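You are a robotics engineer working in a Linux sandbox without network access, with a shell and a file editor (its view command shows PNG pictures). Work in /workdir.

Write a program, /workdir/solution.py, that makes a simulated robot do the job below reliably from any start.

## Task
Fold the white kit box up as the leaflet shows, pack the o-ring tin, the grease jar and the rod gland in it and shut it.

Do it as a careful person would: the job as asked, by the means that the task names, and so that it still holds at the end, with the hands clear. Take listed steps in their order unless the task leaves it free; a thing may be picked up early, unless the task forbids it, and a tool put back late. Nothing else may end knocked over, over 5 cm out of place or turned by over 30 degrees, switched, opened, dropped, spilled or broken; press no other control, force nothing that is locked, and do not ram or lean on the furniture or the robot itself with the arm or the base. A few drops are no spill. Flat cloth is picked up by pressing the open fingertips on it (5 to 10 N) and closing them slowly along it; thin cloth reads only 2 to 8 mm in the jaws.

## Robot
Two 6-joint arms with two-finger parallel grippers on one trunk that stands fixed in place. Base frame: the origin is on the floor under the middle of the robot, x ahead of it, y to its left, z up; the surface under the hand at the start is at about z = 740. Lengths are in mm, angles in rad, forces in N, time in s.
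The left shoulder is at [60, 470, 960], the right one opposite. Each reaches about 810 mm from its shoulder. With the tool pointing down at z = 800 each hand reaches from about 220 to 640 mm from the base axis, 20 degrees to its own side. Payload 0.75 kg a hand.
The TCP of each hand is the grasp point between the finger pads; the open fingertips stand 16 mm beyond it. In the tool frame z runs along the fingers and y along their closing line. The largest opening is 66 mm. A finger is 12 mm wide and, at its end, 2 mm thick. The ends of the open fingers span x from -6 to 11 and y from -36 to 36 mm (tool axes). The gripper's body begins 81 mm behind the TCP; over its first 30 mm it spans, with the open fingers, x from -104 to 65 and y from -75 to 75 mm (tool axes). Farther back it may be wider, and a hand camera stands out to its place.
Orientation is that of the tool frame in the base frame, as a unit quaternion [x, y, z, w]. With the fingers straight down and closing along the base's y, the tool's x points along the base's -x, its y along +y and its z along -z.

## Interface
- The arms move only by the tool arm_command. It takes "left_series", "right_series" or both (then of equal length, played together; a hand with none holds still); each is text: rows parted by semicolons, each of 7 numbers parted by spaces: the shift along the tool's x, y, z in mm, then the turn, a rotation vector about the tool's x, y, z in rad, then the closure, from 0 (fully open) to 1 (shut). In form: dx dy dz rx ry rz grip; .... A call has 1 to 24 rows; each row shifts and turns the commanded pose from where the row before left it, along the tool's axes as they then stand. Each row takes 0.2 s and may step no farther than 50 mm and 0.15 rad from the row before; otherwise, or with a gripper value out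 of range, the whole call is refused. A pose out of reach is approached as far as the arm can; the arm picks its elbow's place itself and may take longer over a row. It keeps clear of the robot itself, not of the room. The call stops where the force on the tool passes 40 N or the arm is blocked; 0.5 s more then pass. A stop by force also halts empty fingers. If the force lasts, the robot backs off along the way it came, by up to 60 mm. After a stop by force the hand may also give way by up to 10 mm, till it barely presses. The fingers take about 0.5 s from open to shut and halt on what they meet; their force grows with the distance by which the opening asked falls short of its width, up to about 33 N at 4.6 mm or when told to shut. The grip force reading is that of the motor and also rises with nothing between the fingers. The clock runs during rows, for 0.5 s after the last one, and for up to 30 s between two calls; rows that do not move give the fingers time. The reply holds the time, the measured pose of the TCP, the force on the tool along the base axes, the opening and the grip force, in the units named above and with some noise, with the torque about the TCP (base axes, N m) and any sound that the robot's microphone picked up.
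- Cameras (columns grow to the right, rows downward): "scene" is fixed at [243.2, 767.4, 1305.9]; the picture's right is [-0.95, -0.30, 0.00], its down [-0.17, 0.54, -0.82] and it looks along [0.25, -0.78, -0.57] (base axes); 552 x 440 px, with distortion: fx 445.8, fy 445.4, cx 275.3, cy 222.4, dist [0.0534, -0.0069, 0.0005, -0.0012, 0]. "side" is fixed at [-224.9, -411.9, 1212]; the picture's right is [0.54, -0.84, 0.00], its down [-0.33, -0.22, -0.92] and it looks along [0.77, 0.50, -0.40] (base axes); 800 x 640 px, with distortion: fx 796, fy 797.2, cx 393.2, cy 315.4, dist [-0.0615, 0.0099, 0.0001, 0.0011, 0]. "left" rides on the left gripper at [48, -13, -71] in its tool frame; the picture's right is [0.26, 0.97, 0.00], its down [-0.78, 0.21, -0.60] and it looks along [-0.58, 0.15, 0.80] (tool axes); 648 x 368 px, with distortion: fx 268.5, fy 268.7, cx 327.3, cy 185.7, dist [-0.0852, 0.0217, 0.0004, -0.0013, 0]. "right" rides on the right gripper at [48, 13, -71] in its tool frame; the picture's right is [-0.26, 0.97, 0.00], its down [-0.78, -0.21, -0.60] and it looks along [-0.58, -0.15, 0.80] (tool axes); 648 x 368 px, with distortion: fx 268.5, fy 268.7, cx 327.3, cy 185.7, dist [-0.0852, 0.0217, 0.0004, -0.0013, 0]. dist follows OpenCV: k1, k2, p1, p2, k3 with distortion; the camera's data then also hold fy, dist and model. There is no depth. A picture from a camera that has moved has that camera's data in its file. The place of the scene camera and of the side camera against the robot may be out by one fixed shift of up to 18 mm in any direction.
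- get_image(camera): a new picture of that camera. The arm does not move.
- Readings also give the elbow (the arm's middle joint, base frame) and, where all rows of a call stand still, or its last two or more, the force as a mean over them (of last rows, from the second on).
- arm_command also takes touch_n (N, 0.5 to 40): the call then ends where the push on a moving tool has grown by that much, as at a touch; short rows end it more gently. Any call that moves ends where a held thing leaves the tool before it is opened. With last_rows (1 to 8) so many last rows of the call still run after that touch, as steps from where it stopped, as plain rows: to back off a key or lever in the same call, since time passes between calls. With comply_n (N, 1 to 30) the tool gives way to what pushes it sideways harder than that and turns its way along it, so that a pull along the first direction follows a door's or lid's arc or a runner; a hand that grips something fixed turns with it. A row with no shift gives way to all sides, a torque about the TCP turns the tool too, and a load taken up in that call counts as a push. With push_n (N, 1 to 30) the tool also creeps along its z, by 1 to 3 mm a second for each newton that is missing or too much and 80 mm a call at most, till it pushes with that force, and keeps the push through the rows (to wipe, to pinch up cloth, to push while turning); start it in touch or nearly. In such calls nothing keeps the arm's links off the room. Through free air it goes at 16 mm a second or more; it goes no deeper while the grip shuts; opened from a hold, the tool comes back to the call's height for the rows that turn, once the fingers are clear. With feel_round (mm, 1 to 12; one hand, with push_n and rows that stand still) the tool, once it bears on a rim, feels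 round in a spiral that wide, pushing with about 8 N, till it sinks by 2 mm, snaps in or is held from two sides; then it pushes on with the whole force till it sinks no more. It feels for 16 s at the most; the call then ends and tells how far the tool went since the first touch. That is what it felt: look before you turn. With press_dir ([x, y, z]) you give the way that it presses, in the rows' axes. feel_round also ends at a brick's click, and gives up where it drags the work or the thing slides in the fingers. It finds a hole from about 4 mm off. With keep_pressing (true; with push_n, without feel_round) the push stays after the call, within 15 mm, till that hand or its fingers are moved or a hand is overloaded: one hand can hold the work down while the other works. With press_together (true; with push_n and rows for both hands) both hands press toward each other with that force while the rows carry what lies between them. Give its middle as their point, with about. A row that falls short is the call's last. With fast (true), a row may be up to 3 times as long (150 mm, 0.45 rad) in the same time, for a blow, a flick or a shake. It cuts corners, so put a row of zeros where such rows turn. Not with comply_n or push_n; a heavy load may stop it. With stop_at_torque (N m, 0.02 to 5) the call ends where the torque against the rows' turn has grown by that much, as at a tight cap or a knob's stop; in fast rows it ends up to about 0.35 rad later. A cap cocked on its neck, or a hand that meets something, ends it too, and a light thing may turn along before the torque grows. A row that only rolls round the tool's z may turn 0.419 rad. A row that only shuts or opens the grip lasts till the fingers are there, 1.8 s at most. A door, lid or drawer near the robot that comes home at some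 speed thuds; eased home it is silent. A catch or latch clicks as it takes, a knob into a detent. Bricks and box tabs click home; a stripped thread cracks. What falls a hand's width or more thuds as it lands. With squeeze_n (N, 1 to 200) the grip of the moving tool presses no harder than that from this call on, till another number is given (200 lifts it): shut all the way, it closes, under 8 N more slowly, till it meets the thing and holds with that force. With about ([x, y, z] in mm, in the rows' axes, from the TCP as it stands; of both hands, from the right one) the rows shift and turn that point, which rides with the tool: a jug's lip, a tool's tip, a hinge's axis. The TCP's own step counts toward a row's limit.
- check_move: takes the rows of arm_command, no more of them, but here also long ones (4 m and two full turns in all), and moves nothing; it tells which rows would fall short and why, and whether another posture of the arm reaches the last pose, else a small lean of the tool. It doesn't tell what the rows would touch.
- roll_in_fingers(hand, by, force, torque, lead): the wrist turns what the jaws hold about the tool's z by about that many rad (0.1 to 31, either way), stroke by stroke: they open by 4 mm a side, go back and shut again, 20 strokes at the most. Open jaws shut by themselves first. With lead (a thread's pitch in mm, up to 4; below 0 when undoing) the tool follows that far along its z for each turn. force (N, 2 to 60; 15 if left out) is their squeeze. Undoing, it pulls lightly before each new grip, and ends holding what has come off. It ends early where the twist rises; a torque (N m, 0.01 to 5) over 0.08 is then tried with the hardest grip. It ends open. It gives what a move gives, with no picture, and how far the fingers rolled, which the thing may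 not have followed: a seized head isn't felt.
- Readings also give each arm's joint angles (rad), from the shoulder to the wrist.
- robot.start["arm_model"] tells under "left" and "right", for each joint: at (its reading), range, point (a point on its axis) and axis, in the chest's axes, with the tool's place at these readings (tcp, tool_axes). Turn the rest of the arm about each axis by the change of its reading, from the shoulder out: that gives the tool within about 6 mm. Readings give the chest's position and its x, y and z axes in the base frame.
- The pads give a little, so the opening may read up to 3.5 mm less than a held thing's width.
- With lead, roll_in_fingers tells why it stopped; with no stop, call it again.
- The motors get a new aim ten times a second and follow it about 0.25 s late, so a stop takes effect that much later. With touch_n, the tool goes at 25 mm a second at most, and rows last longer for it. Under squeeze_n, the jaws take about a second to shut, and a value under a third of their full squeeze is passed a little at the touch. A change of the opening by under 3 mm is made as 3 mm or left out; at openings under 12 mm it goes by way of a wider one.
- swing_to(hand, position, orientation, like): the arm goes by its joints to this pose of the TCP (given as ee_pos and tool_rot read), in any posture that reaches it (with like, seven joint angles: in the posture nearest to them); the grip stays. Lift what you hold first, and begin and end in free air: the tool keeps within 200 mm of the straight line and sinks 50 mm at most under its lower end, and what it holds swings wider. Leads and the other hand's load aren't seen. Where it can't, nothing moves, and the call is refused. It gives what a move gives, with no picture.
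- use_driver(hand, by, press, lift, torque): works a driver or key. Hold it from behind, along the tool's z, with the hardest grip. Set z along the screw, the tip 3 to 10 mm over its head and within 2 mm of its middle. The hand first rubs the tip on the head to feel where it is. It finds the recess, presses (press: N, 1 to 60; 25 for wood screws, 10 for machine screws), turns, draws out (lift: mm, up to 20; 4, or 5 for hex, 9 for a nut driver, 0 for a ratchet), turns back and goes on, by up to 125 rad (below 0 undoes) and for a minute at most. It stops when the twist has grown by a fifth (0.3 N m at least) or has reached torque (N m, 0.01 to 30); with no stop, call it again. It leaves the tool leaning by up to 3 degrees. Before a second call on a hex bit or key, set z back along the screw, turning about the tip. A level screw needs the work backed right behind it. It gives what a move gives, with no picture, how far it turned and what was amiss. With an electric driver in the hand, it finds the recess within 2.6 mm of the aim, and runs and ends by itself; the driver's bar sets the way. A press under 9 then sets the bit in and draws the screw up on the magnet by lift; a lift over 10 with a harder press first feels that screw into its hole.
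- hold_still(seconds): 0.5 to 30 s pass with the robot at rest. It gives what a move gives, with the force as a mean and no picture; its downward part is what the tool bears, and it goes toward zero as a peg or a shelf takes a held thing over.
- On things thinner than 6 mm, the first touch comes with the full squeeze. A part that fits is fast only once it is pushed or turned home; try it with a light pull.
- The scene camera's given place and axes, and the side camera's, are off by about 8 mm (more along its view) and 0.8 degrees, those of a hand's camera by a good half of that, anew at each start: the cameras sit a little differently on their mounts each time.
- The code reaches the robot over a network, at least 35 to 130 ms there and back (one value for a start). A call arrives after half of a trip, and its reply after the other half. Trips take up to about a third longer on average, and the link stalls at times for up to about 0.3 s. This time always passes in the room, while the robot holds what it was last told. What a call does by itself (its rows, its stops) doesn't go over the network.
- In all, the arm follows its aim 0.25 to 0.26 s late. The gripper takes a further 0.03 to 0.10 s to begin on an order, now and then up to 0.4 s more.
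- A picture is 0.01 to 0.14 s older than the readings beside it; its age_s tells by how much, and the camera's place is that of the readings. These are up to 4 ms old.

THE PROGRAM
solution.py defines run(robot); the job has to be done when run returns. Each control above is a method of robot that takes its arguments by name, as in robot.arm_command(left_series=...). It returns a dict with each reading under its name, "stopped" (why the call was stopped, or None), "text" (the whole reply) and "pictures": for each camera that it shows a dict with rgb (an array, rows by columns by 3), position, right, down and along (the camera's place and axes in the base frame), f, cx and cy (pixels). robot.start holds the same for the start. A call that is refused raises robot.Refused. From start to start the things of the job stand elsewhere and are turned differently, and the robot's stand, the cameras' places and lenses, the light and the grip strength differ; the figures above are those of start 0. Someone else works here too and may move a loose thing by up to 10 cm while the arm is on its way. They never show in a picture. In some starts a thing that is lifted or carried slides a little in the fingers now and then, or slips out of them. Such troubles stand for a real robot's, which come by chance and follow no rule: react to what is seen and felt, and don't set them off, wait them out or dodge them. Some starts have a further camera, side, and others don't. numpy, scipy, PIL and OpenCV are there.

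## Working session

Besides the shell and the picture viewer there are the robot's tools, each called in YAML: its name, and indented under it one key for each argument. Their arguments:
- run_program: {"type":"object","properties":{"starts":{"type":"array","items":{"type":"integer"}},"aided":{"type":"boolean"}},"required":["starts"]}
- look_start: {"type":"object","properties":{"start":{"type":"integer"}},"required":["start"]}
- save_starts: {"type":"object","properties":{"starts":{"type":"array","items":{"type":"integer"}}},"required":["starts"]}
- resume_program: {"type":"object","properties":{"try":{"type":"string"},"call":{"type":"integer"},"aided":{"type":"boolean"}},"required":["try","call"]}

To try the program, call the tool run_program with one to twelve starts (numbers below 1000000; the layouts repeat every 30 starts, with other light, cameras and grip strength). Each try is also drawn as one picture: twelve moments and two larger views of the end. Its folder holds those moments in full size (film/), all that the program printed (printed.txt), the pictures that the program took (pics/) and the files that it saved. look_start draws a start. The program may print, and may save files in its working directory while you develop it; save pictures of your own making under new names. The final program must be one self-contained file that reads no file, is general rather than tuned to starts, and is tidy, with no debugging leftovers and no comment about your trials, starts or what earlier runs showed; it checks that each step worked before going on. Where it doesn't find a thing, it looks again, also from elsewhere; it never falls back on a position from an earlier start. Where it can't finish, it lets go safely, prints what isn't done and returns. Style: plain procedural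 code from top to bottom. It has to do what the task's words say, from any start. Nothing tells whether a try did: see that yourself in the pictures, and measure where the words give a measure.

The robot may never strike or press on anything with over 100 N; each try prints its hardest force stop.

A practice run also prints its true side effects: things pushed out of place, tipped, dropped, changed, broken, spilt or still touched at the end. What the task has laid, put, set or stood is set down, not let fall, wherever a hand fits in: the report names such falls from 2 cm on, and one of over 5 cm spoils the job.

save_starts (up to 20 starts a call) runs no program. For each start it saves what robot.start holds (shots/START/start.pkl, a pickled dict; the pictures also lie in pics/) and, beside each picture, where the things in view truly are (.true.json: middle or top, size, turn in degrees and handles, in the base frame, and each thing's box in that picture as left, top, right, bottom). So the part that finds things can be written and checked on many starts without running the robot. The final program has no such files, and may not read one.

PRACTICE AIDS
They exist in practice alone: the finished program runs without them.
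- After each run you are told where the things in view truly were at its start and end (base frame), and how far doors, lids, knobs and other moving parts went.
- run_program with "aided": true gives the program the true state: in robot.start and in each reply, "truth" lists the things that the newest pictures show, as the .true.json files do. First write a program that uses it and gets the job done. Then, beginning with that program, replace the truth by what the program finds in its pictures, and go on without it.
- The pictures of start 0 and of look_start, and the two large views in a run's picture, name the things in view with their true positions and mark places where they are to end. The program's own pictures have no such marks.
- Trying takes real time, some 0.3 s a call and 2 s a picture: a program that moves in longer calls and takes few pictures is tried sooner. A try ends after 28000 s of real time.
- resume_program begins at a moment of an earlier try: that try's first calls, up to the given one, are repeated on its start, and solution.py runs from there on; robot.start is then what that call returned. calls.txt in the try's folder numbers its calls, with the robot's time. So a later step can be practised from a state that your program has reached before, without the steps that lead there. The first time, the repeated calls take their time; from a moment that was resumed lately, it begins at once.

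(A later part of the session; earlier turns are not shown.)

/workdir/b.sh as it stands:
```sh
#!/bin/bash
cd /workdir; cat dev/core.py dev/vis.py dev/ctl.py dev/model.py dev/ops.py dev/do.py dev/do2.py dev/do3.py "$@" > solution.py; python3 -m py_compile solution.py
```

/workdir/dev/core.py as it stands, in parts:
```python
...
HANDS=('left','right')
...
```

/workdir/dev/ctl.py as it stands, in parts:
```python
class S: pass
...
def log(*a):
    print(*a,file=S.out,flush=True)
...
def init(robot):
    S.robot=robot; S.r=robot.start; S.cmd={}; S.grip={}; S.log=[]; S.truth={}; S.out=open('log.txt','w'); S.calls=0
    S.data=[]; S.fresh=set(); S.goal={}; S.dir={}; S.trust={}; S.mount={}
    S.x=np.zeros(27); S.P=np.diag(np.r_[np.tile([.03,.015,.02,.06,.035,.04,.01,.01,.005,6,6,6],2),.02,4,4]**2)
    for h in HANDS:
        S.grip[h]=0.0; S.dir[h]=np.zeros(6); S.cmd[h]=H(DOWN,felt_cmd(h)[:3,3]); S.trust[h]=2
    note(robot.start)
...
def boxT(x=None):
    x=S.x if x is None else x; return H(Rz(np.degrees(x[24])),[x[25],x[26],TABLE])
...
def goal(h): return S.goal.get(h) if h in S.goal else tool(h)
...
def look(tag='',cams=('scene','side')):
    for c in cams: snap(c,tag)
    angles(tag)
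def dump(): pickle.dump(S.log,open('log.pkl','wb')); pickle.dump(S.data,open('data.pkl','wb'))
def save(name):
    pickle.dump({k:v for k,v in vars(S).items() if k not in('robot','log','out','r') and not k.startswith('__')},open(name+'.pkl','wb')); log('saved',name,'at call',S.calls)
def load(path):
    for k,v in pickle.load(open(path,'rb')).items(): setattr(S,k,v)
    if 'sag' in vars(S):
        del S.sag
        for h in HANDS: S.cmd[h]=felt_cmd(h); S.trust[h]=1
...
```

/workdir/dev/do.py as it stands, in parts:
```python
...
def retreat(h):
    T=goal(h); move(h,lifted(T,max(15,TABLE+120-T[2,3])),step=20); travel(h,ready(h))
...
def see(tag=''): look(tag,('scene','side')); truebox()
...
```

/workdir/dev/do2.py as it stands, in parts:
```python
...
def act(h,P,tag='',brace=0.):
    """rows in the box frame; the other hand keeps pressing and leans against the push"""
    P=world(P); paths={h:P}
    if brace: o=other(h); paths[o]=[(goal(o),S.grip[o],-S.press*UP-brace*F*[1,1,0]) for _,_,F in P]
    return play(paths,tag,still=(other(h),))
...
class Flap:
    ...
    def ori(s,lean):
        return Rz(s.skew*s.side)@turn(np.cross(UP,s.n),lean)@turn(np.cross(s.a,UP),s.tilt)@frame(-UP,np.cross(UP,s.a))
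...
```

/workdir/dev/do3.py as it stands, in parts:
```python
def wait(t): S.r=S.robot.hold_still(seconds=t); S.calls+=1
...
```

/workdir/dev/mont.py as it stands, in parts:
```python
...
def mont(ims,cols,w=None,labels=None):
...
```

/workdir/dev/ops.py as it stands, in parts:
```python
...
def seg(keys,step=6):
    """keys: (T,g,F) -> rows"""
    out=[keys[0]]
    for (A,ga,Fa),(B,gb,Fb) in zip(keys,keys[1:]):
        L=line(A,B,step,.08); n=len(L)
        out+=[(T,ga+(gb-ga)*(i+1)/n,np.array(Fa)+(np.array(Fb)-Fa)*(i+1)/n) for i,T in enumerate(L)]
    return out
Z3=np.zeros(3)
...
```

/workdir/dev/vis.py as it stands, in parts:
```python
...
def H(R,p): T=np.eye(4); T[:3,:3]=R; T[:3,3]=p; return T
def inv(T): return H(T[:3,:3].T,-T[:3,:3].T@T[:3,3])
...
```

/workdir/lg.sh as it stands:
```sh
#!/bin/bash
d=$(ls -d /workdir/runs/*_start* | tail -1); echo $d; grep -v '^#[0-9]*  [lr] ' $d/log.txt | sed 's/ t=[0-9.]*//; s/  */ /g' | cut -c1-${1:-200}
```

View /workdir/v/leaf.png

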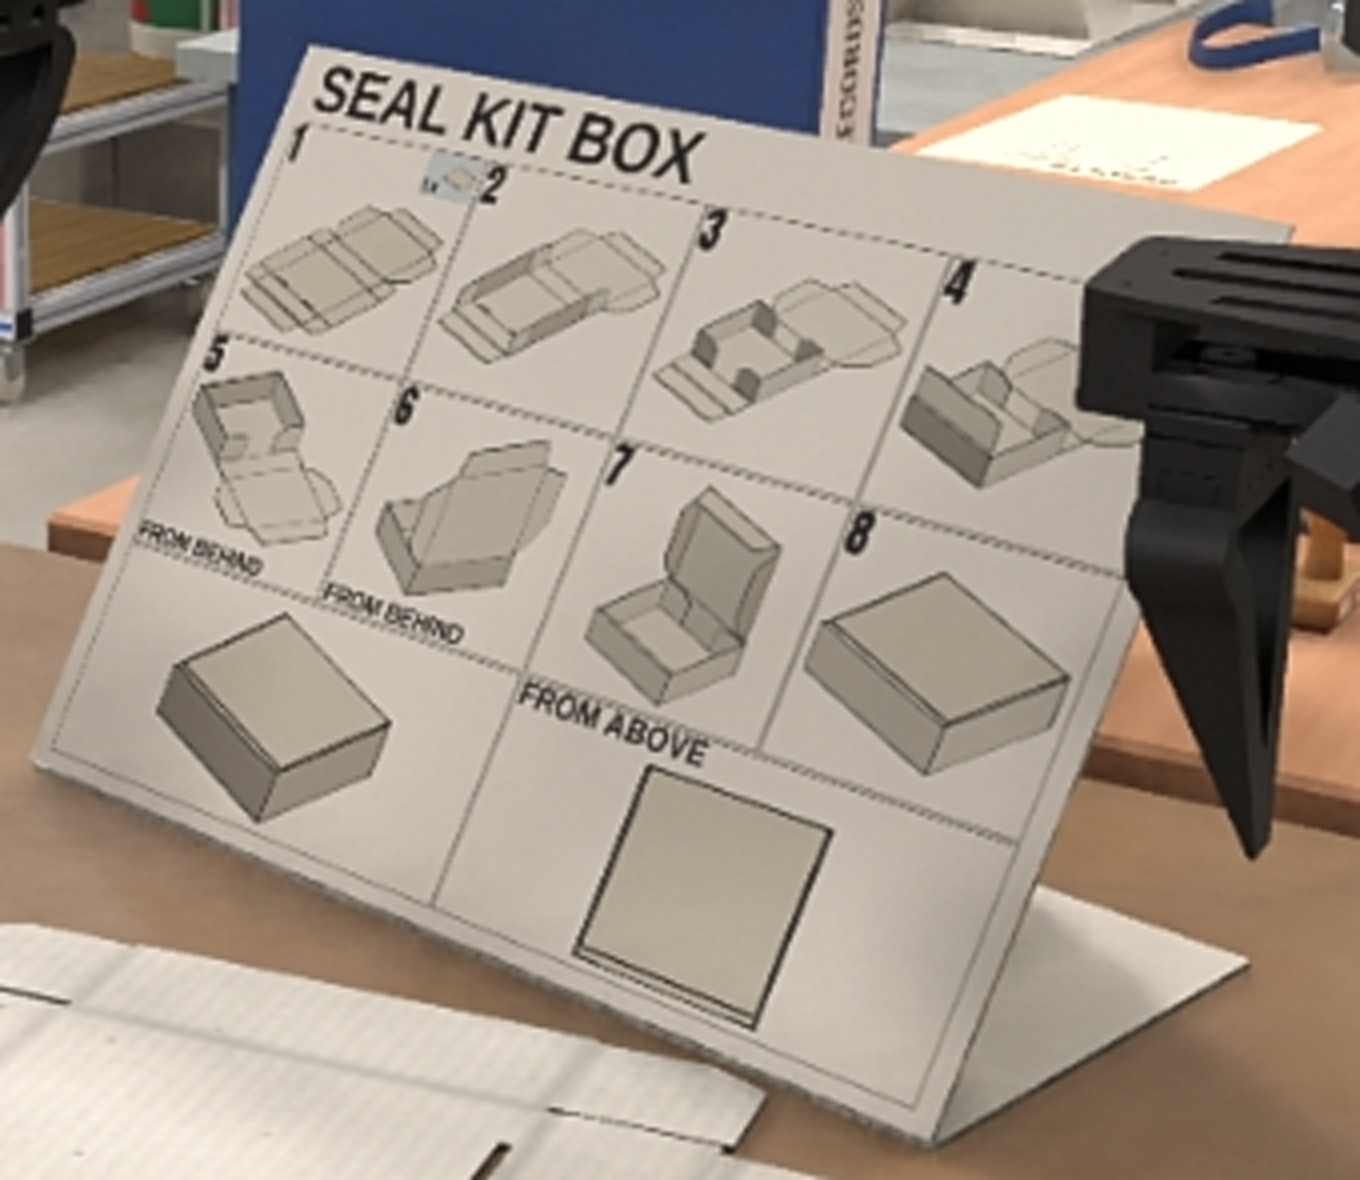

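```bash
cd /workdir; python3 -c "
import json
d=json.load(open('shots/26/pics/'+sorted(__import__('os').listdir('shots/26/pics'))[0])) if 0 else None
import glob
f=glob.glob('shots/26/**/*scene*.true.json',recursive=True);print(f)
for t in json.load(open(f[0])) if isinstance(json.load(open(f[0])),list) else json.load(open(f[0])).values(): print(t)
" | cut -c1-420; cat dev/hull.py dev/aud2.py dev/opt.py; cat runs/023_start26/printed.txt | head
```

```text
['shots/26/pics/000_scene.true.json']
0.0
[{'name': 'white kit box', 'centre': [388.0, 42.0, 741.0], 'size': [193.0, 173.0, 3.0], 'yaw': -6.0, 'tilt': 0, 'foot_top_z': [740.0, 743.0], 'box': [225, 210, 341, 296]}, {'name': 'o-ring tin', 'centre': [306.0, -241.0, 751.0], 'size': [53.0, 53.0, 23.0], 'yaw': -98.0, 'tilt': 0, 'foot_top_z': [740.0, 763.0], 'box': [336, 156, 358, 177]}, {'name': 'white kit box inside', 'top': [388.0, 44.0, 743.0], 'size': [166.0, 
from scipy.spatial import cKDTree, ConvexHull
BODY=[((-32,32),(-75,75),(-92,-81)),((-108,-55),(-25,25),(-138,-92)),((-60,-25),(-18,18),(-135,-110)),((28,65),(-22,22),(-92,-66)),((-28,28),(-32,32),(-225,-92))]
def corners(b): return np.array([[x,y,z] for x in b[0] for y in b[1] for z in b[2]],float)
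def fingerhull(op,s): return np.array([(x,s*(op/2+yy),z) for x,yy,z in[(-2.1,0,16),(7.7,0,16),(7.7,2,16),(-2.1,2,16),(-27,6,-50),(23,6,-50),(23,28,-50),(-27,28,-50),(-22,5,-81),(20,5,-81),(20,28,-81),(-22,28,-81)]])
def surf(V,st=7):
    out=[]
    for t in ConvexHull(V).simplices:
        a,b,c=V[t]; n=int(max(np.linalg.norm(a-b),np.linalg.norm(a-c),np.linalg.norm(c-b))/st)+1
        out+=[a+(b-a)*i/n+(c-a)*j/n for i in range(n+1) for j in range(n+1-i)]
    P=np.array(out); return P[np.unique(np.round(P/4),axis=0,return_index=True)[1]]
BP=np.vstack([surf(corners(b)) for b in BODY]); FP={s:surf(fingerhull(0,s),4) for s in(1,-1)}
def handpts(T,g,fingers=True): return app(T,np.vstack([BP]+[(FP[s]+[0,s*33*(1-g),0])[FP[s][:,2]<(99 if fingers else -45)] for s in(1,-1)]))
def boxpts(B,ang,skip=()):
    F=panel_frames(ang); out=[]
    for n,(_,_,_,P) in PANELS.items():
        if n in skip: continue
        G=np.stack(np.meshgrid(np.arange(P[:,0].min(),P[:,0].max()+.1,3),np.arange(P[:,1].min(),P[:,1].max()+.1,3)),-1).reshape(-1,2)
        G=G[[cv2.pointPolygonTest(P.astype(np.float32),tuple(map(float,g)),False)>=0 for g in G]]
        out.append(app(B@F[n],np.c_[G,np.full(len(G),1.35)]))
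    return np.vstack(out)
def plate(P): return np.linalg.norm(np.maximum(np.c_[P[:,0]-180,np.maximum(P[:,2]-833,783-P[:,2])],0),axis=1).min()
def leaflet(P): return ((600+(P[:,2]-740)*0.6-P[:,0])*0.86).min()
def audit(name,B,h,path,other=None,ang=None,skip=()):
    Q=[];D=[];pl=lf=tb=oh=bx=999
    K=cKDTree(handpts(B@other[0],other[1])) if other else None; KB=cKDTree(boxpts(B,ang,skip)) if ang is not None else None
    for T,g,*F in path:
        q,d=ik(h,B@T); Q.append(q*57.3);D.append(d); P=handpts(B@T,g); Pb=handpts(B@T,g,False)
        pl=min(pl,plate(P)); lf=min(lf,leaflet(P)); tb=min(tb,Pb[:,2].min()-740)
        if K: oh=min(oh,K.query(P)[0].min())
        if KB: bx=min(bx,KB.query(P)[0].min())
    Q=np.array(Q)
    print('%-18s %s d %3d q2 %3d q5 %3d..%3d q4 %4d q6 %4d..%4d | plate %3d leaf %3d table %3d hand %3d box %3d'%(name,h[0],max(D),Q[:,1].max(),Q[:,4].min(),Q[:,4].max(),abs(Q[:,3]).max(),Q[:,5].min(),Q[:,5].max(),pl,lf,tb,oh,bx))
for f in('core','vis','ctl','model','hull','ops','do','do2','do3'): exec(open(f'dev/{f}.py').read())
N=H(np.eye(3),[355,0,740]); A={'right side':80,'left side':80}
for s in(1,-1):
  for e in(1,-1):
    h,o=('left','right') if e>0 else('right','left'); Th=hold_pose(o,N,(0,-170 if e>0 else 200),10); n=('right' if s>0 else 'left')
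    for tilt in(0,12):
      for flip in(1,-1):
        P=[(ear_pose(s,e,t,flip,tilt=tilt),.5 if t==0 else .96) for t in np.linspace(0,142,15)]
        audit('ear %d %d t%d f%d'%(s,e,tilt,flip),N,h,P,(Th,1),A,(n+' back ear',n+' front ear'))
    audit('  hold',N,o,[(Th,1)],None,A,('lid','inner wall'))
print(ear_pose(1,-1,0,1))
import sys
for f in('core','vis','ctl','model','hull','ops'): exec(open(f'dev/{f}.py').read())
def best_hold(name,B,h,path,ang,xs,ys,skip=('base',),dmax=535,n=2500):
    o='left' if h=='right' else 'right'
    K=cKDTree(np.vstack([handpts(B@T,g)[::3] for T,g,*F in path[::3]+path[-1:]])); KB=cKDTree(boxpts(B,ang,skip))
    rng=np.random.default_rng(0); lo=np.array([xs[0],ys[0],-45,-45,-180]); hi=np.array([xs[1],ys[1],45,45,180])
    def f(v):
        T=B@tip_pose(Ry(v[2])@Rx(v[3])@Rz(v[4])@DOWN,[v[0],v[1],CARD]); q,d=ik(o,T)
        if d>dmax or abs(q[5])>2.75 or abs(q[3])>1.6 or q[4]<.2: return -99,None
        P=handpts(T,1)[::3]; c=[K.query(P,distance_upper_bound=100)[0].min(),plate(P),leaflet(P),KB.query(P,distance_upper_bound=60)[0].min()+15,handpts(T,1,False)[::3,2].min()-740+15]
        return min(c)-.02*np.hypot(v[2],v[3]),(np.round(c),round(d),np.round(q*57.3))
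    b=(-100,None,None)
    for i in range(n):
        v=rng.uniform(lo,hi) if i<n//2 else np.clip(b[1]+rng.normal(size=5)*(hi-lo)*.04,lo,hi); s,info=f(v)
        if s>b[0]: b=(s,v,info)
    print(name,np.round(b[1]),b[2])
if __name__=='__main__':
    N=H(np.eye(3),[360,20,740]); F=H(np.eye(3),[435,20,740])
    def flapop(name,B,h,f,w,xs,ys,ang={}):
        P=f.fold(w,138,5); P=f.pick(w)+P+f.leave(w,P[-1]); audit(name,B,h,P); best_hold(name,B,h,P,ang,xs,ys)
    flapop('far',N,'left',Flap((96.5,40),(1,0),(0,-1),38),53,(-35,-34),(10,11))
    flapop('near r',F,'right',Flap((-96.5,-20),(-1,0),(0,1),20),53,(35,36),(10,11),{'right side':80})
    flapop('near r',F,'right',Flap((-96.5,20),(-1,0),(0,1),35),53,(35,36),(50,51),{'right side':80})
    flapop('near l',F,'left',Flap((-96.5,-20),(-1,0),(0,-1),35),53,(35,36),(-51,-50),{'right side':80})
```

```bash
cd /workdir; python3 - <<'E'
import json
d=json.load(open('shots/26/pics/000_scene.true.json'))
for v in d.values():
    if isinstance(v,list):
        for t in v: print({k:t[k] for k in t if k not in('box','centre','yaw','tilt','foot_top_z')})
E
cat > dev/do4.py <<'E'
def uv(a): a=np.radians(a); return np.array([np.cos(a),np.sin(a)])
def break_inner(fw0=47):
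    h='right'; f=Flap((0,-86.6),(0,-1),(1,0),12,112,0)
    def at(fw,iw,s,g,pull=0):
        R=f.ori(90-fw-iw); r,z=59.8*uv(fw)+s*uv(fw+iw); a,b=pull*uv(fw)
        return H(R,f.o+f.n*r+UP*(z+1.35)-R@[2.8,0,0]),g,f.n*a+UP*b
    act(h,seg([(inv(boxT())@goal(h),S.grip[h],Z3),at(fw0,0,90,.3),at(fw0,0,30,.3)],15)+[at(fw0,0,30,g) for g in(.6,1,1,1)],'grip'); look('gripped',('side',))
    for a,b in((0,.4),(.4,1)):
        act(h,[at(fw0+(22-fw0)*t,98*t,30,1.,4) for t in np.linspace(a,b,9)],'bend',.3); look('bent',('side',))
    wait(3); look('held',('side',))
    act(h,[at(22+(45-22)*t,98-43*t,30,1.) for t in np.linspace(0,1,6)]+[at(45,55,30,.4)]*3+seg([at(45,55,30,.4),at(45,55,90,.4)],15),'let go'); look('broken',('side','scene'))
def roll():
    h='right'; f=Flap((0,-86.6),(0,-1),(1,0),12,112,0)
    def at(r,z,lean,op,F=Z3): R=f.ori(lean); return H(R,f.o+f.n*r+UP*z-R@[2.8,-f.side*op/2,16.07]),1-op/66,F
    act(h,seg([(inv(boxT())@goal(h),S.grip[h],Z3),at(60,115,20,66),at(60,80,20,66)],20),'to')
    k=[at(60,80,20,66),at(20,80,18,66,-1*f.n),at(-15,74,10,66,-2*f.n-UP),at(-33,62,4,55,-1*f.n-3*UP)]
    act(h,seg(k,8),'over',.3); look('over',('side',h))
    k=[k[-1],at(-36,50,2,45,-3*UP),at(-34,36,0,42,-3*UP),at(-28,25,0,34,-2*UP)]
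    act(h,seg(k,4),'down',.3); look('down',('side',h)); save('down')
    k=[k[-1],at(-16,20,0,19),at(-7,18,0,7),at(-3.5,18,0,0)]
    act(h,seg(k,3)+[k[-1]]*3,'pinch'); wait(2); look('pinched',('side',h))
    act(h,[at(-16,18,0,25)]*3,'open'); look('opened',('side',h)); retreat(h); retreat('left'); see('rolled'); look('',HANDS)
E
cat > dev/e17.py <<'E'
def run(robot):
    init(robot)
    try:
        load('/workdir/runs/023_start26/stood.pkl'); break_inner(); save('broken'); roll(); save('front')
    finally: dump()
E
sed -i 's#dev/do3.py#dev/do3.py dev/do4.py#' b.sh; ./b.sh dev/e17.py
```

```text
{'name': 'white kit box', 'size': [193.0, 173.0, 3.0]}
{'name': 'o-ring tin', 'size': [53.0, 53.0, 23.0]}
{'name': 'white kit box inside', 'top': [388.0, 44.0, 743.0], 'size': [166.0, 136.0]}
{'name': 'grease jar', 'size': [41.0, 41.0, 24.0]}
{'name': 'rod gland', 'size': [45.0, 45.0, 22.0]}
{'name': 'white kit box left side', 'moves': 'turns', 'axis': [0.1, 1.0, 0.0], 'pivot': [292.0, 52.0, 741.0], 'now': 0.0, 'shut_open': [90.0, 0.0]}
{'name': 'white kit box back wall', 'moves': 'turns', 'axis': [1.0, -0.1, 0.0], 'pivot': [396.0, 129.0, 741.0], 'now': -0.0, 'shut_open': [90.0, 0.0]}
{'name': 'white kit box front wall', 'moves': 'turns', 'axis': [-1.0, 0.1, 0.0], 'pivot': [380.0, -44.0, 741.0], 'now': -0.0, 'shut_open': [90.0, 0.0]}
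{'name': 'white kit box left back ear', 'handles': [[289.0, 188.0, 741.0]], 'moves': 'turns', 'axis': [1.0, -0.1, 0.0], 'pivot': [273.0, 137.0, 741.0], 'now': 0.0, 'shut_open': [90.0, 0.0]}
{'name': 'white kit box left front ear', 'handles': [[263.0, -81.0, 741.0]], 'moves': 'turns', 'axis': [-1.0, 0.1, 0.0], 'pivot': [257.0, -28.0, 741.0], 'now': -0.0, 'shut_open': [90.0, 0.0]}
{'name': 'white kit box wall top', 'moves': 'turns', 'axis': [-1.0, 0.1, 0.0], 'pivot': [374.0, -97.0, 741.0], 'now': -0.0, 'shut_open': [90.0, 0.0]}
{'name': 'white kit box right side', 'moves': 'turns', 'axis': [-0.1, -1.0, 0.0], 'pivot': [484.0, 33.0, 741.0], 'now': 0.0, 'shut_open': [90.0, 0.0]}
{'name': 'white kit box inner wall', 'handles': [[369.0, -147.0, 741.0]], 'moves': 'turns', 'axis': [-1.0, 0.1, 0.0], 'pivot': [374.0, -103.0, 741.0], 'now': -0.0, 'shut_open': [90.0, 0.0]}
{'name': 'white kit box right back ear', 'handles': [[519.0, 165.0, 741.0]], 'moves': 'turns', 'axis': [1.0, -0.1, 0.0], 'pivot': [519.0, 113.0, 741.0], 'now': 0.0, 'shut_open': [90.0, 0.0]}
{'name': 'white kit box right front ear', 'handles': [[493.0, -104.0, 741.0]], 'moves': 'turns', 'axis': [-1.0, 0.1, 0.0], 'pivot': [503.0, -52.0, 741.0], 'now': -0.0, 'shut_open': [90.0, 0.0]}
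{'name': 'white kit box lid', 'moves': 'turns', 'axis': [1.0, -0.1, 0.0], 'pivot': [402.0, 181.0, 741.0], 'now': 0.0, 'shut_open': [90.0, 0.0]}
```

resume_program:
  try: "023_start26"
  call: 269
  aided: true

```text
start 26: the program ran to its end; ended at 576 s after 33 calls; force stops 1, the hardest at 45 N; side effects: none; picture: runs/024_start26/film.png
truly, at the start (base frame, mm): white kit box middle [388.0, 42.0, 741.0], turned -6.0 degrees; o-ring tin middle [306.0, -241.0, 751.0], turned -98.0 degrees; white kit box inside top [388.0, 44.0, 743.0], turned -6.0 degrees; grease jar middle [536.0, -163.0, 752.0], turned 99.0 degrees; rod gland middle [406.0, -210.0, 751.0], turned -26.0 degrees; white kit box left side middle [265.0, 54.0, 741.0], turned to 0.0 degrees (shut 90.0, open 0.0); white kit box back wall middle [399.0, 155.0, 741.0], turned to -0.0 degrees (shut 90.0, open 0.0); white kit box front wall middle [377.0, -70.0, 741.0], turned to -0.0 degrees (shut 90.0, open 0.0); white kit box left back ear middle [276.0, 166.0, 741.0], turned to 0.0 degrees (shut 90.0, open 0.0); white kit box left front ear middle [255.0, -58.0, 741.0], turned to -0.0 degrees (shut 90.0, open 0.0); white kit box wall top middle [374.0, -100.0, 741.0], turned to -0.0 degrees (shut 90.0, open 0.0); white kit box right side middle [511.0, 30.0, 741.0], turned to 0.0 degrees (shut 90.0, open 0.0); white kit box inner wall middle [371.0, -129.0, 741.0], turned to -0.0 degrees (shut 90.0, open 0.0); white kit box right back ear middle [521.0, 142.0, 741.0], turned to 0.0 degrees (shut 90.0, open 0.0); white kit box right front ear middle [499.0, -82.0, 741.0], turned to -0.0 degrees (shut 90.0, open 0.0); white kit box lid middle [410.0, 263.0, 741.0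], turned to 0.0 degrees (shut 90.0, open 0.0)
truly, at the end (base frame, mm): white kit box middle [355.0, 37.0, 741.0], turned 2.0 degrees; o-ring tin middle [306.0, -241.0, 751.0], turned -98.0 degrees; white kit box inside top [355.0, 39.0, 743.0], turned 2.0 degrees; grease jar middle [537.0, -163.0, 752.0], turned 98.0 degrees; rod gland middle [406.0, -210.0, 751.0], turned -26.0 degrees; white kit box lid flap middle [345.0, 362.0, 742.0], turned to 0.1 degrees (shut 90.0, open 0.0); white kit box lid middle [348.0, 258.0, 742.0], turned to -0.0 degrees (shut 90.0, open 0.0); white kit box left lid wing middle [235.0, 258.0, 742.0], turned to 0.3 degrees (shut 90.0, open 0.0); white kit box inner wall middle [358.0, -73.0, 810.0], turned to 69.3 degrees (shut 90.0, open 0.0); white kit box wall top middle [358.0, -85.0, 786.0], turned to 1.5 degrees (shut 90.0, open 0.0); white kit box right lid wing middle [461.0, 265.0, 742.0], turned to 0.4 degrees (shut 90.0, open 0.0); white kit box left front ear middle [285.0, -52.0, 773.0], turned to 82.1 degrees (shut 90.0, open 0.0); white kit box front wall middle [358.0, -66.0, 762.0], turned to 51.3 degrees (shut 90.0, open 0.0); white kit box left back ear middle [280.0, 122.0, 773.0], turned to 81.5 degrees (shut 90.0, open 0.0); white kit box right front ear middle [429.0, -48.0, 772.0], turned to 81.8 degrees (shut 90.0, open 0.0); white kit box back wall middle [351.0, 150.0, 742.0], turned to 0.0 degrees (shut 90.0, open 0.0)
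truly, parts that move: white kit box left side turns from 90 (shut) to 0 (open) degrees: 0 at the start, 0 to 82.9 on the way, 80.2 at the end; white kit box back wall turns from 90 (shut) to 0 (open) degrees: -0 at the start, -0 to 0.2 on the way, 0 at the end; white kit box front wall turns from 90 (shut) to 0 (open) degrees: -0 at the start, -0 to 91.3 on the way, 51.3 at the end; white kit box left back ear turns from 90 (shut) to 0 (open) degrees: 0 at the start, 0 to 81.6 on the way, 81.5 at the end; white kit box left front ear turns from 90 (shut) to 0 (open) degrees: -0 at the start, -0 to 96 on the way, 82.1 at the end; white kit box wall top turns from 90 (shut) to 0 (open) degrees: -0 at the start, -1.4 to 13.1 on the way, 1.5 at the end; white kit box right side turns from 90 (shut) to 0 (open) degrees: 0 at the start, 0 to 83.2 on the way, 81.6 at the end; white kit box inner wall turns from 90 (shut) to 0 (open) degrees: -0 at the start, -1 to 118.1 on the way, 69.3 at the end
```

```bash
cd /workdir; ./lg.sh 220 | grep -vE '^#[0-9]+ [a-z]+ l '
```

```text
/workdir/runs/024_start26
#270 grip r box [ 4.2 -148.1 67.6] err [1.4 0.2 0.1] F [-8.0, -11.4, 10.2] op 1.8 d 334
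 [gripped] #271 [354.0, 35.0, 741.0] 1.0 0 rs=80 rfe=82 rbe=82 ls=78 lfe=82 lbe=82 fw=42 wt=2 iw=2
#272 bend r box [ 4.1 -138.5 71.8] err [1.3 3.2 4.8] F [-9.0, -7.8, 2.6] op 2.3 d 402
 [bent] #273 [353.0, 34.0, 741.0] 1.0 0 rs=80 rfe=82 rbe=82 ls=78 lfe=82 lbe=82 fw=37 wt=13 iw=20
#274 bend r box [ 3.5 -122.9 53.6] err [0.7 3.9 3.3] F [-7.9, -10.4, 2.8] op 2.6 d 533
 [bent] #275 [353.0, 34.0, 741.0] 1.0 0 rs=80 rfe=82 rbe=82 ls=78 lfe=82 lbe=82 fw=19 wt=11 iw=84
 [held] #277 [353.0, 34.0, 741.0] 1.0 0 rs=80 rfe=82 rbe=82 ls=78 lfe=82 lbe=82 fw=19 wt=10 iw=85
#278 let go r box [ 2.9 -113. 133.3] err [0.2 0.1 0.5] F [-0.4, -2.3, -8.3] op 40.0 d 501
 [broken] #280 [353.0, 34.0, 741.0] 1.0 0 rs=80 rfe=82 rbe=82 ls=78 lfe=82 lbe=82 fw=34 iw=48
saved broken at call 280
#281 to r box [ 0.2 -183.7 85.9] err [ 0.8 -0.5 1.9] F [2.5, 2.6, 5.2] op 65.8 d 356
#282 over r box [ 0.6 -81.8 77.6] err [1.2 0.4 1.2] F [-8.2, -15.2, 5.5] op 54.6 d 477
 [over] #284 [353.0, 34.0, 741.0] 1.0 0 rs=78 rfe=89 rbe=82 ls=78 lfe=96 lbe=82 fw=86 wt=8 iw=85
 >> ['stopped in row 12 (right hand): the force on the tool passed its limit at 45 N (the readings are from after the stop); the commanded pose is now the measured one']
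#285 stopped r box [ 1.1 -64.7 73.5] err [ 1.7 10.9 32.2] F [-1.3, -2.7, 0.6] op 36.7 d 491
#285 down r box [ 1.1 -64.7 73.5] err [0. 0. 0.] F [-1.3, -2.7, 0.6] op 36.7 d 494
 [down] #287 [353.0, 34.0, 741.0] 1.0 0 rs=80 rfe=95 rbe=82 ls=81 lfe=96 lbe=82 fw=91 wt=12 iw=86
saved down at call 287
#288 pinch r box [ 6.3 -72.6 71.6] err [ 6.9 10.5 37.3] F [0.1, 2.8, 18.7] op 13.8 d 485
 [pinched] #291 [356.0, 38.0, 741.0] 2.0 0 rs=83 rfe=90 rbe=82 ls=83 lfe=90 lbe=82 fw=90 wt=3 iw=118
#292 open r box [ 6.6 -72.8 72.6] err [ 7.2 10.3 38.3] F [-1.1, -0.4, 1.2] op 24.4 d 485
 [opened] #294 [356.0, 38.0, 741.0] 2.0 0 rs=83 rfe=89 rbe=82 ls=82 lfe=89 lbe=82 fw=87 wt=5 iw=105
 [rolled] #300 [355.0, 37.0, 741.0] 2.0 0 rfe=82 lfe=82 lbe=82 fw=51 iw=69
 [] #302 [355.0, 37.0, 741.0] 2.0 0 rfe=82 lfe=82 lbe=82 fw=51 iw=69
saved front at call 302
```

```bash
cd /workdir; ls runs/024_start26/pics/*.png | tr '\n' ' '; cat dev/mont.py
```

```text
runs/024_start26/pics/319_right.png runs/024_start26/pics/321_side.png runs/024_start26/pics/323_side.png runs/024_start26/pics/325_side.png runs/024_start26/pics/328_side.png runs/024_start26/pics/330_side.png runs/024_start26/pics/331_scene.png runs/024_start26/pics/334_side.png runs/024_start26/pics/335_right.png runs/024_start26/pics/337_side.png runs/024_start26/pics/338_right.png runs/024_start26/pics/341_side.png runs/024_start26/pics/342_right.png runs/024_start26/pics/344_side.png runs/024_start26/pics/345_right.png runs/024_start26/pics/351_scene.png runs/024_start26/pics/352_side.png runs/024_start26/pics/353_left.png runs/024_start26/pics/354_right.png import cv2,numpy as np,sys,glob
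def mont(ims,cols,w=None,labels=None):
    w=w or ims[0].shape[1]; out=[]
    for i,im in enumerate(ims):
        im=cv2.resize(im,(w,int(im.shape[0]*w/im.shape[1])),interpolation=cv2.INTER_AREA if w<im.shape[1] else cv2.INTER_CUBIC)
        if labels: cv2.putText(im,str(labels[i]),(4,16),0,0.55,(0,0,255),2)
        out.append(im)
    h=max(i.shape[0] for i in out); out=[np.pad(i,((0,h-i.shape[0]),(0,0),(0,0))) for i in out]
    while len(out)%cols: out.append(out[0]*0)
    return np.vstack([np.hstack(out[i:i+cols]) for i in range(0,len(out),cols)])
if __name__=='__main__':
    fs=sys.argv[3:]
    cv2.imwrite('/workdir/v/m.png',mont([cv2.imread(f) for f in fs],int(sys.argv[1]),int(sys.argv[2]),[f.split('/')[-1][:-4] for f in fs]))
```

```bash
cd /workdir; cat > dev/crop.py <<'E'
import sys,glob,cv2; sys.path.insert(0,'/workdir/dev'); from mont import mont
d=sorted(glob.glob('/workdir/runs/*_start*'))[-1] if sys.argv[1]=='.' else glob.glob('/workdir/runs/%s_start*'%sys.argv[1])[0]
cols,w=int(sys.argv[2]),int(sys.argv[3]); ims=[];L=[]; box=None
for a in sys.argv[4:]:
    if ',' in a: box=[int(v) for v in a.split(',')]; continue
    if a=='-': box=None; continue
    f=glob.glob(d+'/pics/%s_*.png'%a)[0]; im=cv2.imread(f); ims.append(im[box[1]:box[3],box[0]:box[2]] if box else im); L.append(f.split('/')[-1][:-4])
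cv2.imwrite('/workdir/v/m.png',mont(ims,cols,w,L))
E
python3 dev/crop.py . 2 640 335 338 342 345 300,330,620,560 337 341
```

```text
(no output)
```

View /workdir/v/m.png

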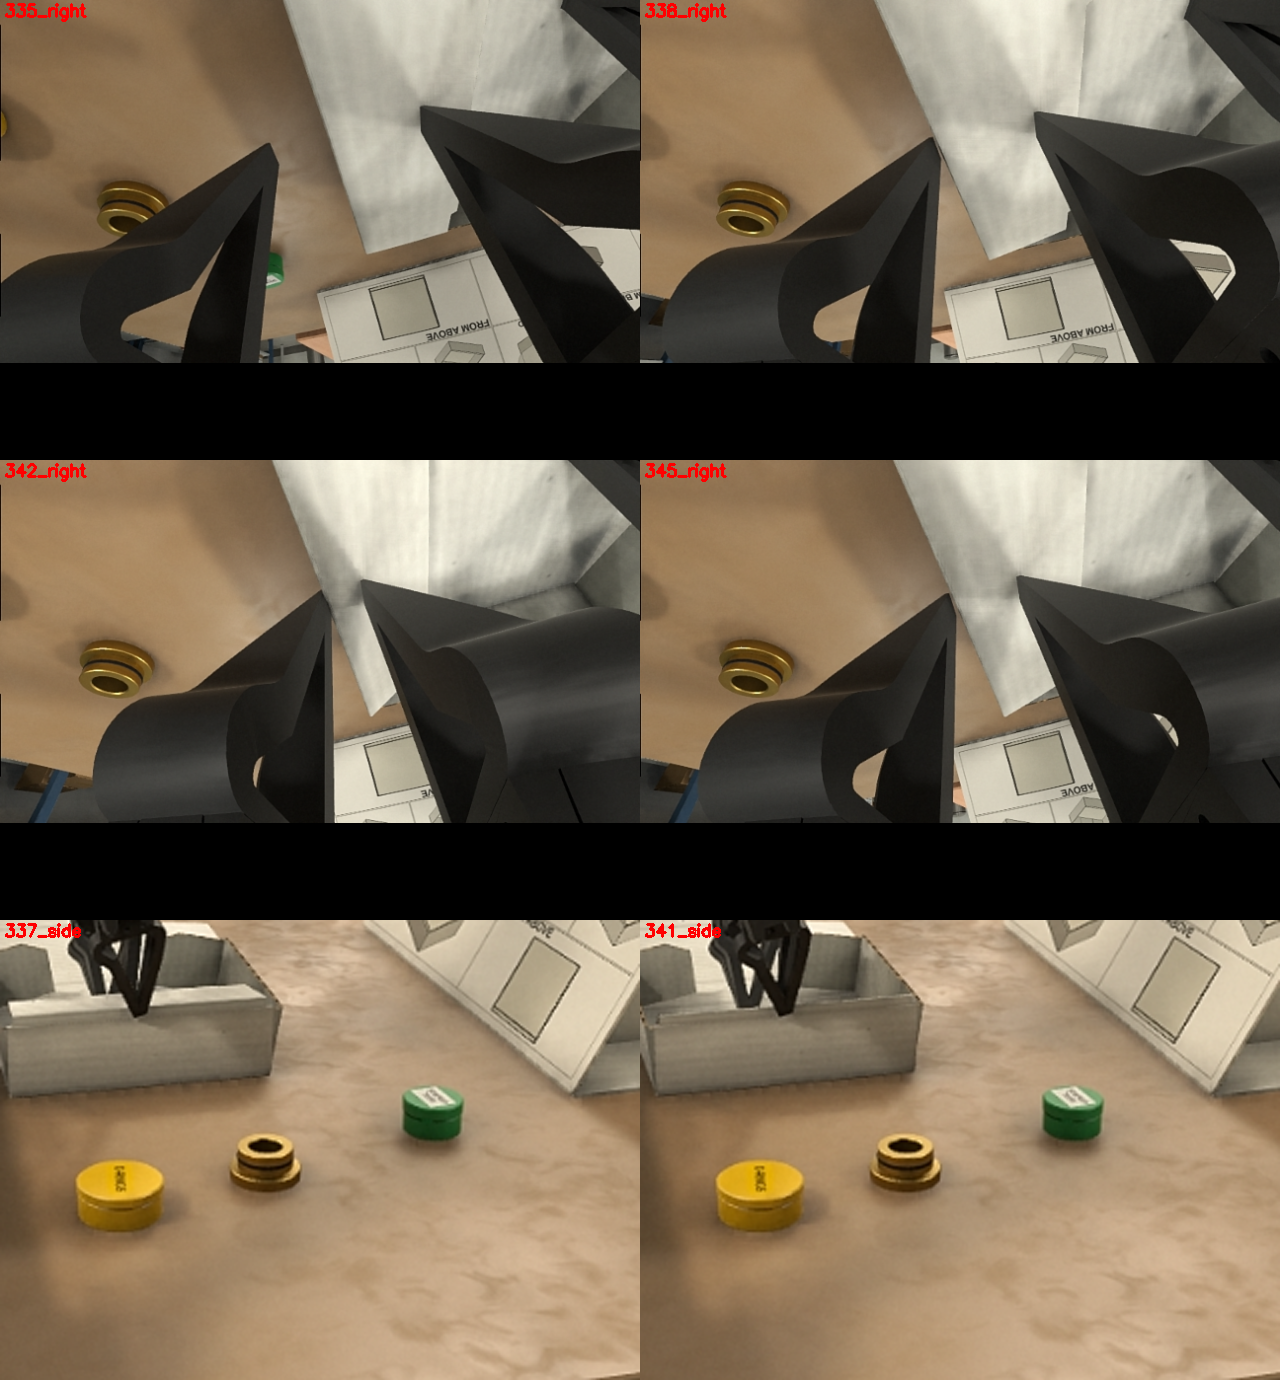

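```bash
cd /workdir; cat >> dev/do4.py <<'E'
def here(h): return inv(boxT())@goal(h),S.grip[h],Z3
def roll():
    h='right'; f=Flap((0,-86.6),(0,-1),(1,0),12,112,0)
    def at(r,z,lean,op,F=Z3): R=f.ori(lean); return H(R,f.o+f.n*r+UP*z-R@[2.8,-f.side*op/2,16.07]),1-op/66,F
    act(h,seg([here(h),at(60,115,20,66),at(60,80,20,66)],20),'to')
    k=[at(60,80,20,66),at(20,80,20,66,-1*f.n),at(-15,74,20,66,-2*f.n-UP),at(-31,62,22,60,-1*f.n-2*UP),at(-32,56,22,48,-2*UP),at(-32,51,20,42,-3*UP)]
    act(h,seg(k,6),'over',.3); look('over',('side',))
    k=[k[-1],at(-29,40,12,35,-3*UP),at(-22,28,5,26,-2*UP)]
    act(h,seg(k,3),'down',.3); look('down',('side',h)); save('down')
    k=[k[-1],at(-14,22,0,17),at(-7,20,0,7),at(-3.5,20,0,0)]
    act(h,seg(k,3)+[k[-1]]*3,'pinch'); wait(2); look('pinched',('side',h)); save('pinched')
    act(h,[at(-16,20,0,25)]*3,'open'); look('opened',('side',h))
E
cat > dev/e17.py <<'E'
def run(robot):
    init(robot)
    try:
        load('/workdir/runs/024_start26/broken.pkl'); roll()
    finally: dump()
E
./b.sh dev/e17.py
```

```text
(no output)
```

resume_program:
  try: "024_start26"
  call: 280
  aided: true

```text
start 26: the program ran to its end; ended at 562 s after 13 calls; force stops 1, the hardest at 40 N; side effects: kit box inner is still touched; picture: runs/025_start26/film.png
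truly, at the start (base frame, mm): white kit box middle [388.0, 42.0, 741.0], turned -6.0 degrees; o-ring tin middle [306.0, -241.0, 751.0], turned -98.0 degrees; white kit box inside top [388.0, 44.0, 743.0], turned -6.0 degrees; grease jar middle [536.0, -163.0, 752.0], turned 99.0 degrees; rod gland middle [406.0, -210.0, 751.0], turned -26.0 degrees; white kit box left side middle [265.0, 54.0, 741.0], turned to 0.0 degrees (shut 90.0, open 0.0); white kit box back wall middle [399.0, 155.0, 741.0], turned to -0.0 degrees (shut 90.0, open 0.0); white kit box front wall middle [377.0, -70.0, 741.0], turned to -0.0 degrees (shut 90.0, open 0.0); white kit box left back ear middle [276.0, 166.0, 741.0], turned to 0.0 degrees (shut 90.0, open 0.0); white kit box left front ear middle [255.0, -58.0, 741.0], turned to -0.0 degrees (shut 90.0, open 0.0); white kit box wall top middle [374.0, -100.0, 741.0], turned to -0.0 degrees (shut 90.0, open 0.0); white kit box right side middle [511.0, 30.0, 741.0], turned to 0.0 degrees (shut 90.0, open 0.0); white kit box inner wall middle [371.0, -129.0, 741.0], turned to -0.0 degrees (shut 90.0, open 0.0); white kit box right back ear middle [521.0, 142.0, 741.0], turned to 0.0 degrees (shut 90.0, open 0.0); white kit box right front ear middle [499.0, -82.0, 741.0], turned to -0.0 degrees (shut 90.0, open 0.0); white kit box lid middle [410.0, 263.0, 741.0], turned to 0.0 degrees (shut 90.0, open 0.0)
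truly, at the end (base frame, mm): white kit box middle [354.0, 36.0, 741.0], turned 1.0 degrees; o-ring tin middle [306.0, -241.0, 751.0], turned -98.0 degrees; white kit box inside top [354.0, 38.0, 743.0], turned 1.0 degrees; grease jar middle [537.0, -163.0, 752.0], turned 98.0 degrees; rod gland middle [406.0, -210.0, 751.0], turned -26.0 degrees; white kit box wall top middle [356.0, -52.0, 798.0], turned to 6.1 degrees (shut 90.0, open 0.0); white kit box inner wall middle [355.0, -29.0, 788.0], turned to 116.2 degrees (shut 90.0, open 0.0); white kit box front wall middle [356.0, -51.0, 768.0], turned to 88.5 degrees (shut 90.0, open 0.0); white kit box back wall middle [351.0, 149.0, 741.0], turned to 0.0 degrees (shut 90.0, open 0.0); white kit box left front ear middle [286.0, -49.0, 771.0], turned to 89.4 degrees (shut 90.0, open 0.0); white kit box right front ear middle [426.0, -46.0, 771.0], turned to 89.4 degrees (shut 90.0, open 0.0); white kit box right back ear middle [422.0, 124.0, 771.0], turned to 82.5 degrees (shut 90.0, open 0.0); white kit box left back ear middle [282.0, 122.0, 771.0], turned to 81.5 degrees (shut 90.0, open 0.0); white kit box right side middle [453.0, 38.0, 768.0], turned to 84.0 degrees (shut 90.0, open 0.0); white kit box left side middle [255.0, 34.0, 768.0], turned to 84.0 degrees (shut 90.0, open 0.0); white kit box lid middle [349.0, 257.0, 741.0], turned to -0.0 degrees (shut 90.0, open 0.0)
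truly, parts that move: white kit box left side turns from 90 (shut) to 0 (open) degrees: 0 at the start, 0 to 84 on the way, 84 at the end; white kit box back wall turns from 90 (shut) to 0 (open) degrees: -0 at the start, -0 to 0.2 on the way, 0 at the end; white kit box front wall turns from 90 (shut) to 0 (open) degrees: -0 at the start, -0 to 91.4 on the way, 88.5 at the end; white kit box left back ear turns from 90 (shut) to 0 (open) degrees: 0 at the start, 0 to 81.5 on the way, 81.5 at the end; white kit box left front ear turns from 90 (shut) to 0 (open) degrees: -0 at the start, -0 to 102.8 on the way, 89.4 at the end; white kit box wall top turns from 90 (shut) to 0 (open) degrees: -0 at the start, -0 to 13.1 on the way, 6.1 at the end; white kit box right side turns from 90 (shut) to 0 (open) degrees: 0 at the start, 0 to 84 on the way, 84 at the end; white kit box inner wall turns from 90 (shut) to 0 (open) degrees: -0 at the start, -0 to 121.4 on the way, 116.2 at the end
```

```bash
cd /workdir; ./lg.sh 220 | grep -vE '^#[0-9]+ [a-z]+ l '; ls runs/025_start26/pics/*.png | xargs -n1 basename | tr '\n' ' '
```

```text
/workdir/runs/025_start26
#281 to r box [ -0.3 -183.2 86.4] err [ 0.3 -0. 2.3] F [2.3, 3.6, 5.3] op 65.8 d 356
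#282 over r box [ 0.2 -74.3 66.7] err [0.9 5.6 7.5] F [-9.0, -11.4, 12.1] op 42.9 d 432
 [over] #283 [353.0, 34.0, 741.0] 1.0 0 rs=79 rfe=96 rbe=82 ls=80 lfe=103 lbe=82 fw=91 wt=9 iw=86
 >> ['stopped in row 8 (right hand): the force on the tool passed its limit at 40 N (the readings are from after the stop); the commanded pose is now the measured one']
#284 stopped r box [ 1.5 -66.8 70.5] err [ 2.1 12.2 27.4] F [6.1, 11.0, 1.1] op 37.2 d 474
#284 down r box [ 1.5 -66.8 70.5] err [0. 0. 0.] F [6.1, 11.0, 1.1] op 37.2 d 475
 [down] #286 [353.0, 34.0, 741.0] 1.0 0 rs=80 rfe=95 rbe=82 ls=81 lfe=95 lbe=82 fw=91 wt=7 iw=93
saved down at call 286
#287 pinch r box [ 2.1 -73. 66.2] err [ 2.7 10.1 29.9] F [-8.0, -11.2, 19.1] op 19.5 d 485
 [pinched] #290 [354.0, 35.0, 741.0] 1.0 0 rs=84 rfe=90 rbe=82 ls=84 lfe=90 lbe=82 fw=90 wt=8 iw=121
saved pinched at call 290
#291 open r box [ 2.6 -73.1 66.7] err [ 3.2 10. 30.4] F [0.0, 0.1, 1.7] op 24.7 d 485
 [opened] #293 [354.0, 36.0, 741.0] 1.0 0 rs=84 rfe=89 rbe=82 ls=84 lfe=89 lbe=82 fw=88 wt=6 iw=116
332_scene.png 335_side.png 337_side.png 338_right.png 341_side.png 342_right.png 344_side.png 345_right.png 
```

```bash
cd /workdir; grep -l -E '(rs|ls)=1(4[5-9]|5)' runs/*/log.txt; grep -B4 -A3 -E '(rs|ls)=1(4[5-9]|5)' runs/*/log.txt | sed 's/ t=[0-9.]*//; s/  */ /g; s#runs/##; s#_start26/log.txt##' | cut -c1-190 | head -40; cat dev/e13.py dev/e14.py
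```

```text
def run(robot):
    init(robot)
    try:
        load('/workdir/runs/013_start26/sides.pkl'); see()
        crease('right',Flap((-96.5,-20),(-1,0),(0,1),20,53),'left side',hold3((35,10),-10,-36,115)); save('sides')
        ear(-1,-1); save('near')
    finally: dump()
def run(robot):
    init(robot)
    try:
        load('/workdir/runs/018_start26/sides.pkl'); see(); h='right'; f=Flap((-96.5,-20),(-1,0),(0,1),20,53)
        press('left',hold3((35,10),-10,-36,115),16); approach(h,boxT()@f.at(63,12,12)[0],0.); fold(h,f,'left side'); retreat(h); retreat(other(h)); see('creased'); save('sides')
        ear(-1,-1); save('near')
    finally: dump()
```

```bash
cd /workdir; for r in runs/0*; do grep -h -B3 -A3 -E '1(4[7-9]|5[0-9])(\.[0-9])?( |$)' $r/log.txt 2>/dev/null | grep -E 'held|flap|rs=|ls=|fold' | grep -E '=1(4[5-9]|5)|flap 1' | sed "s#^#$r #" | cut -c1-170; done | head -20; python3 - <<'E'
import glob,json
for r in sorted(glob.glob('/workdir/runs/0*')):
    best=(0,)
    for f in glob.glob(r+'/pics/*.json'):
        pass
import pickle
for r in sorted(glob.glob('/workdir/runs/0*')):
    try: L=pickle.load(open(r+'/log.pkl','rb'))
    except: continue
    out=[]
    for e in L:
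        for t in (e.get('truth') or []) if isinstance(e,dict) else []:
            if t['name'].endswith('side') and t.get('now',0)>135: out.append((e['tag'],t['name'][14:],t['now']))
    print(r[-11:],out[:4])
E
```

```text
runs/022_start26    [down] #275 [352.0, 32.0, 741.0] 0.0 0 rs=81 rfe=95 rbe=82 ls=80 lfe=95 lbe=82 wt=145 iw=19
runs/022_start26    [pinched] #279 [352.0, 32.0, 741.0] 0.0 0 rs=80 rfe=97 rbe=82 ls=78 lfe=97 lbe=82 wt=149 iw=18
runs/023_start26    [over] #272 [354.0, 35.0, 741.0] 1.0 0 rs=65 rfe=151 rbe=82 ls=64 lfe=151 lbe=82 fw=108 wt=43 iw=7
004_start11 []
/005_start0 []
005_start12 []
005_start26 []
/005_start7 []
006_start14 []
007_start14 []
008_start26 []
009_start26 []
010_start26 [('150', 'right side', 135.6), ('150', 'right side', 135.8), ('150', 'right side', 136.0)]
011_start26 [('over', 'right side', 137.9), ('over', 'right side', 138.1), ('over', 'right side', 144.2), ('over', 'right side', 144.3)]
012_start26 []
013_start26 [('held', 'right side', 138.9), ('held', 'right side', 138.9)]
014_start26 []
015_start26 []
017_start26 []
018_start26 []
019_start26 [('', 'left side', 137.1)]
020_start26 []
021_start26 []
022_start26 []
023_start26 []
024_start26 []
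025_start26 []
```

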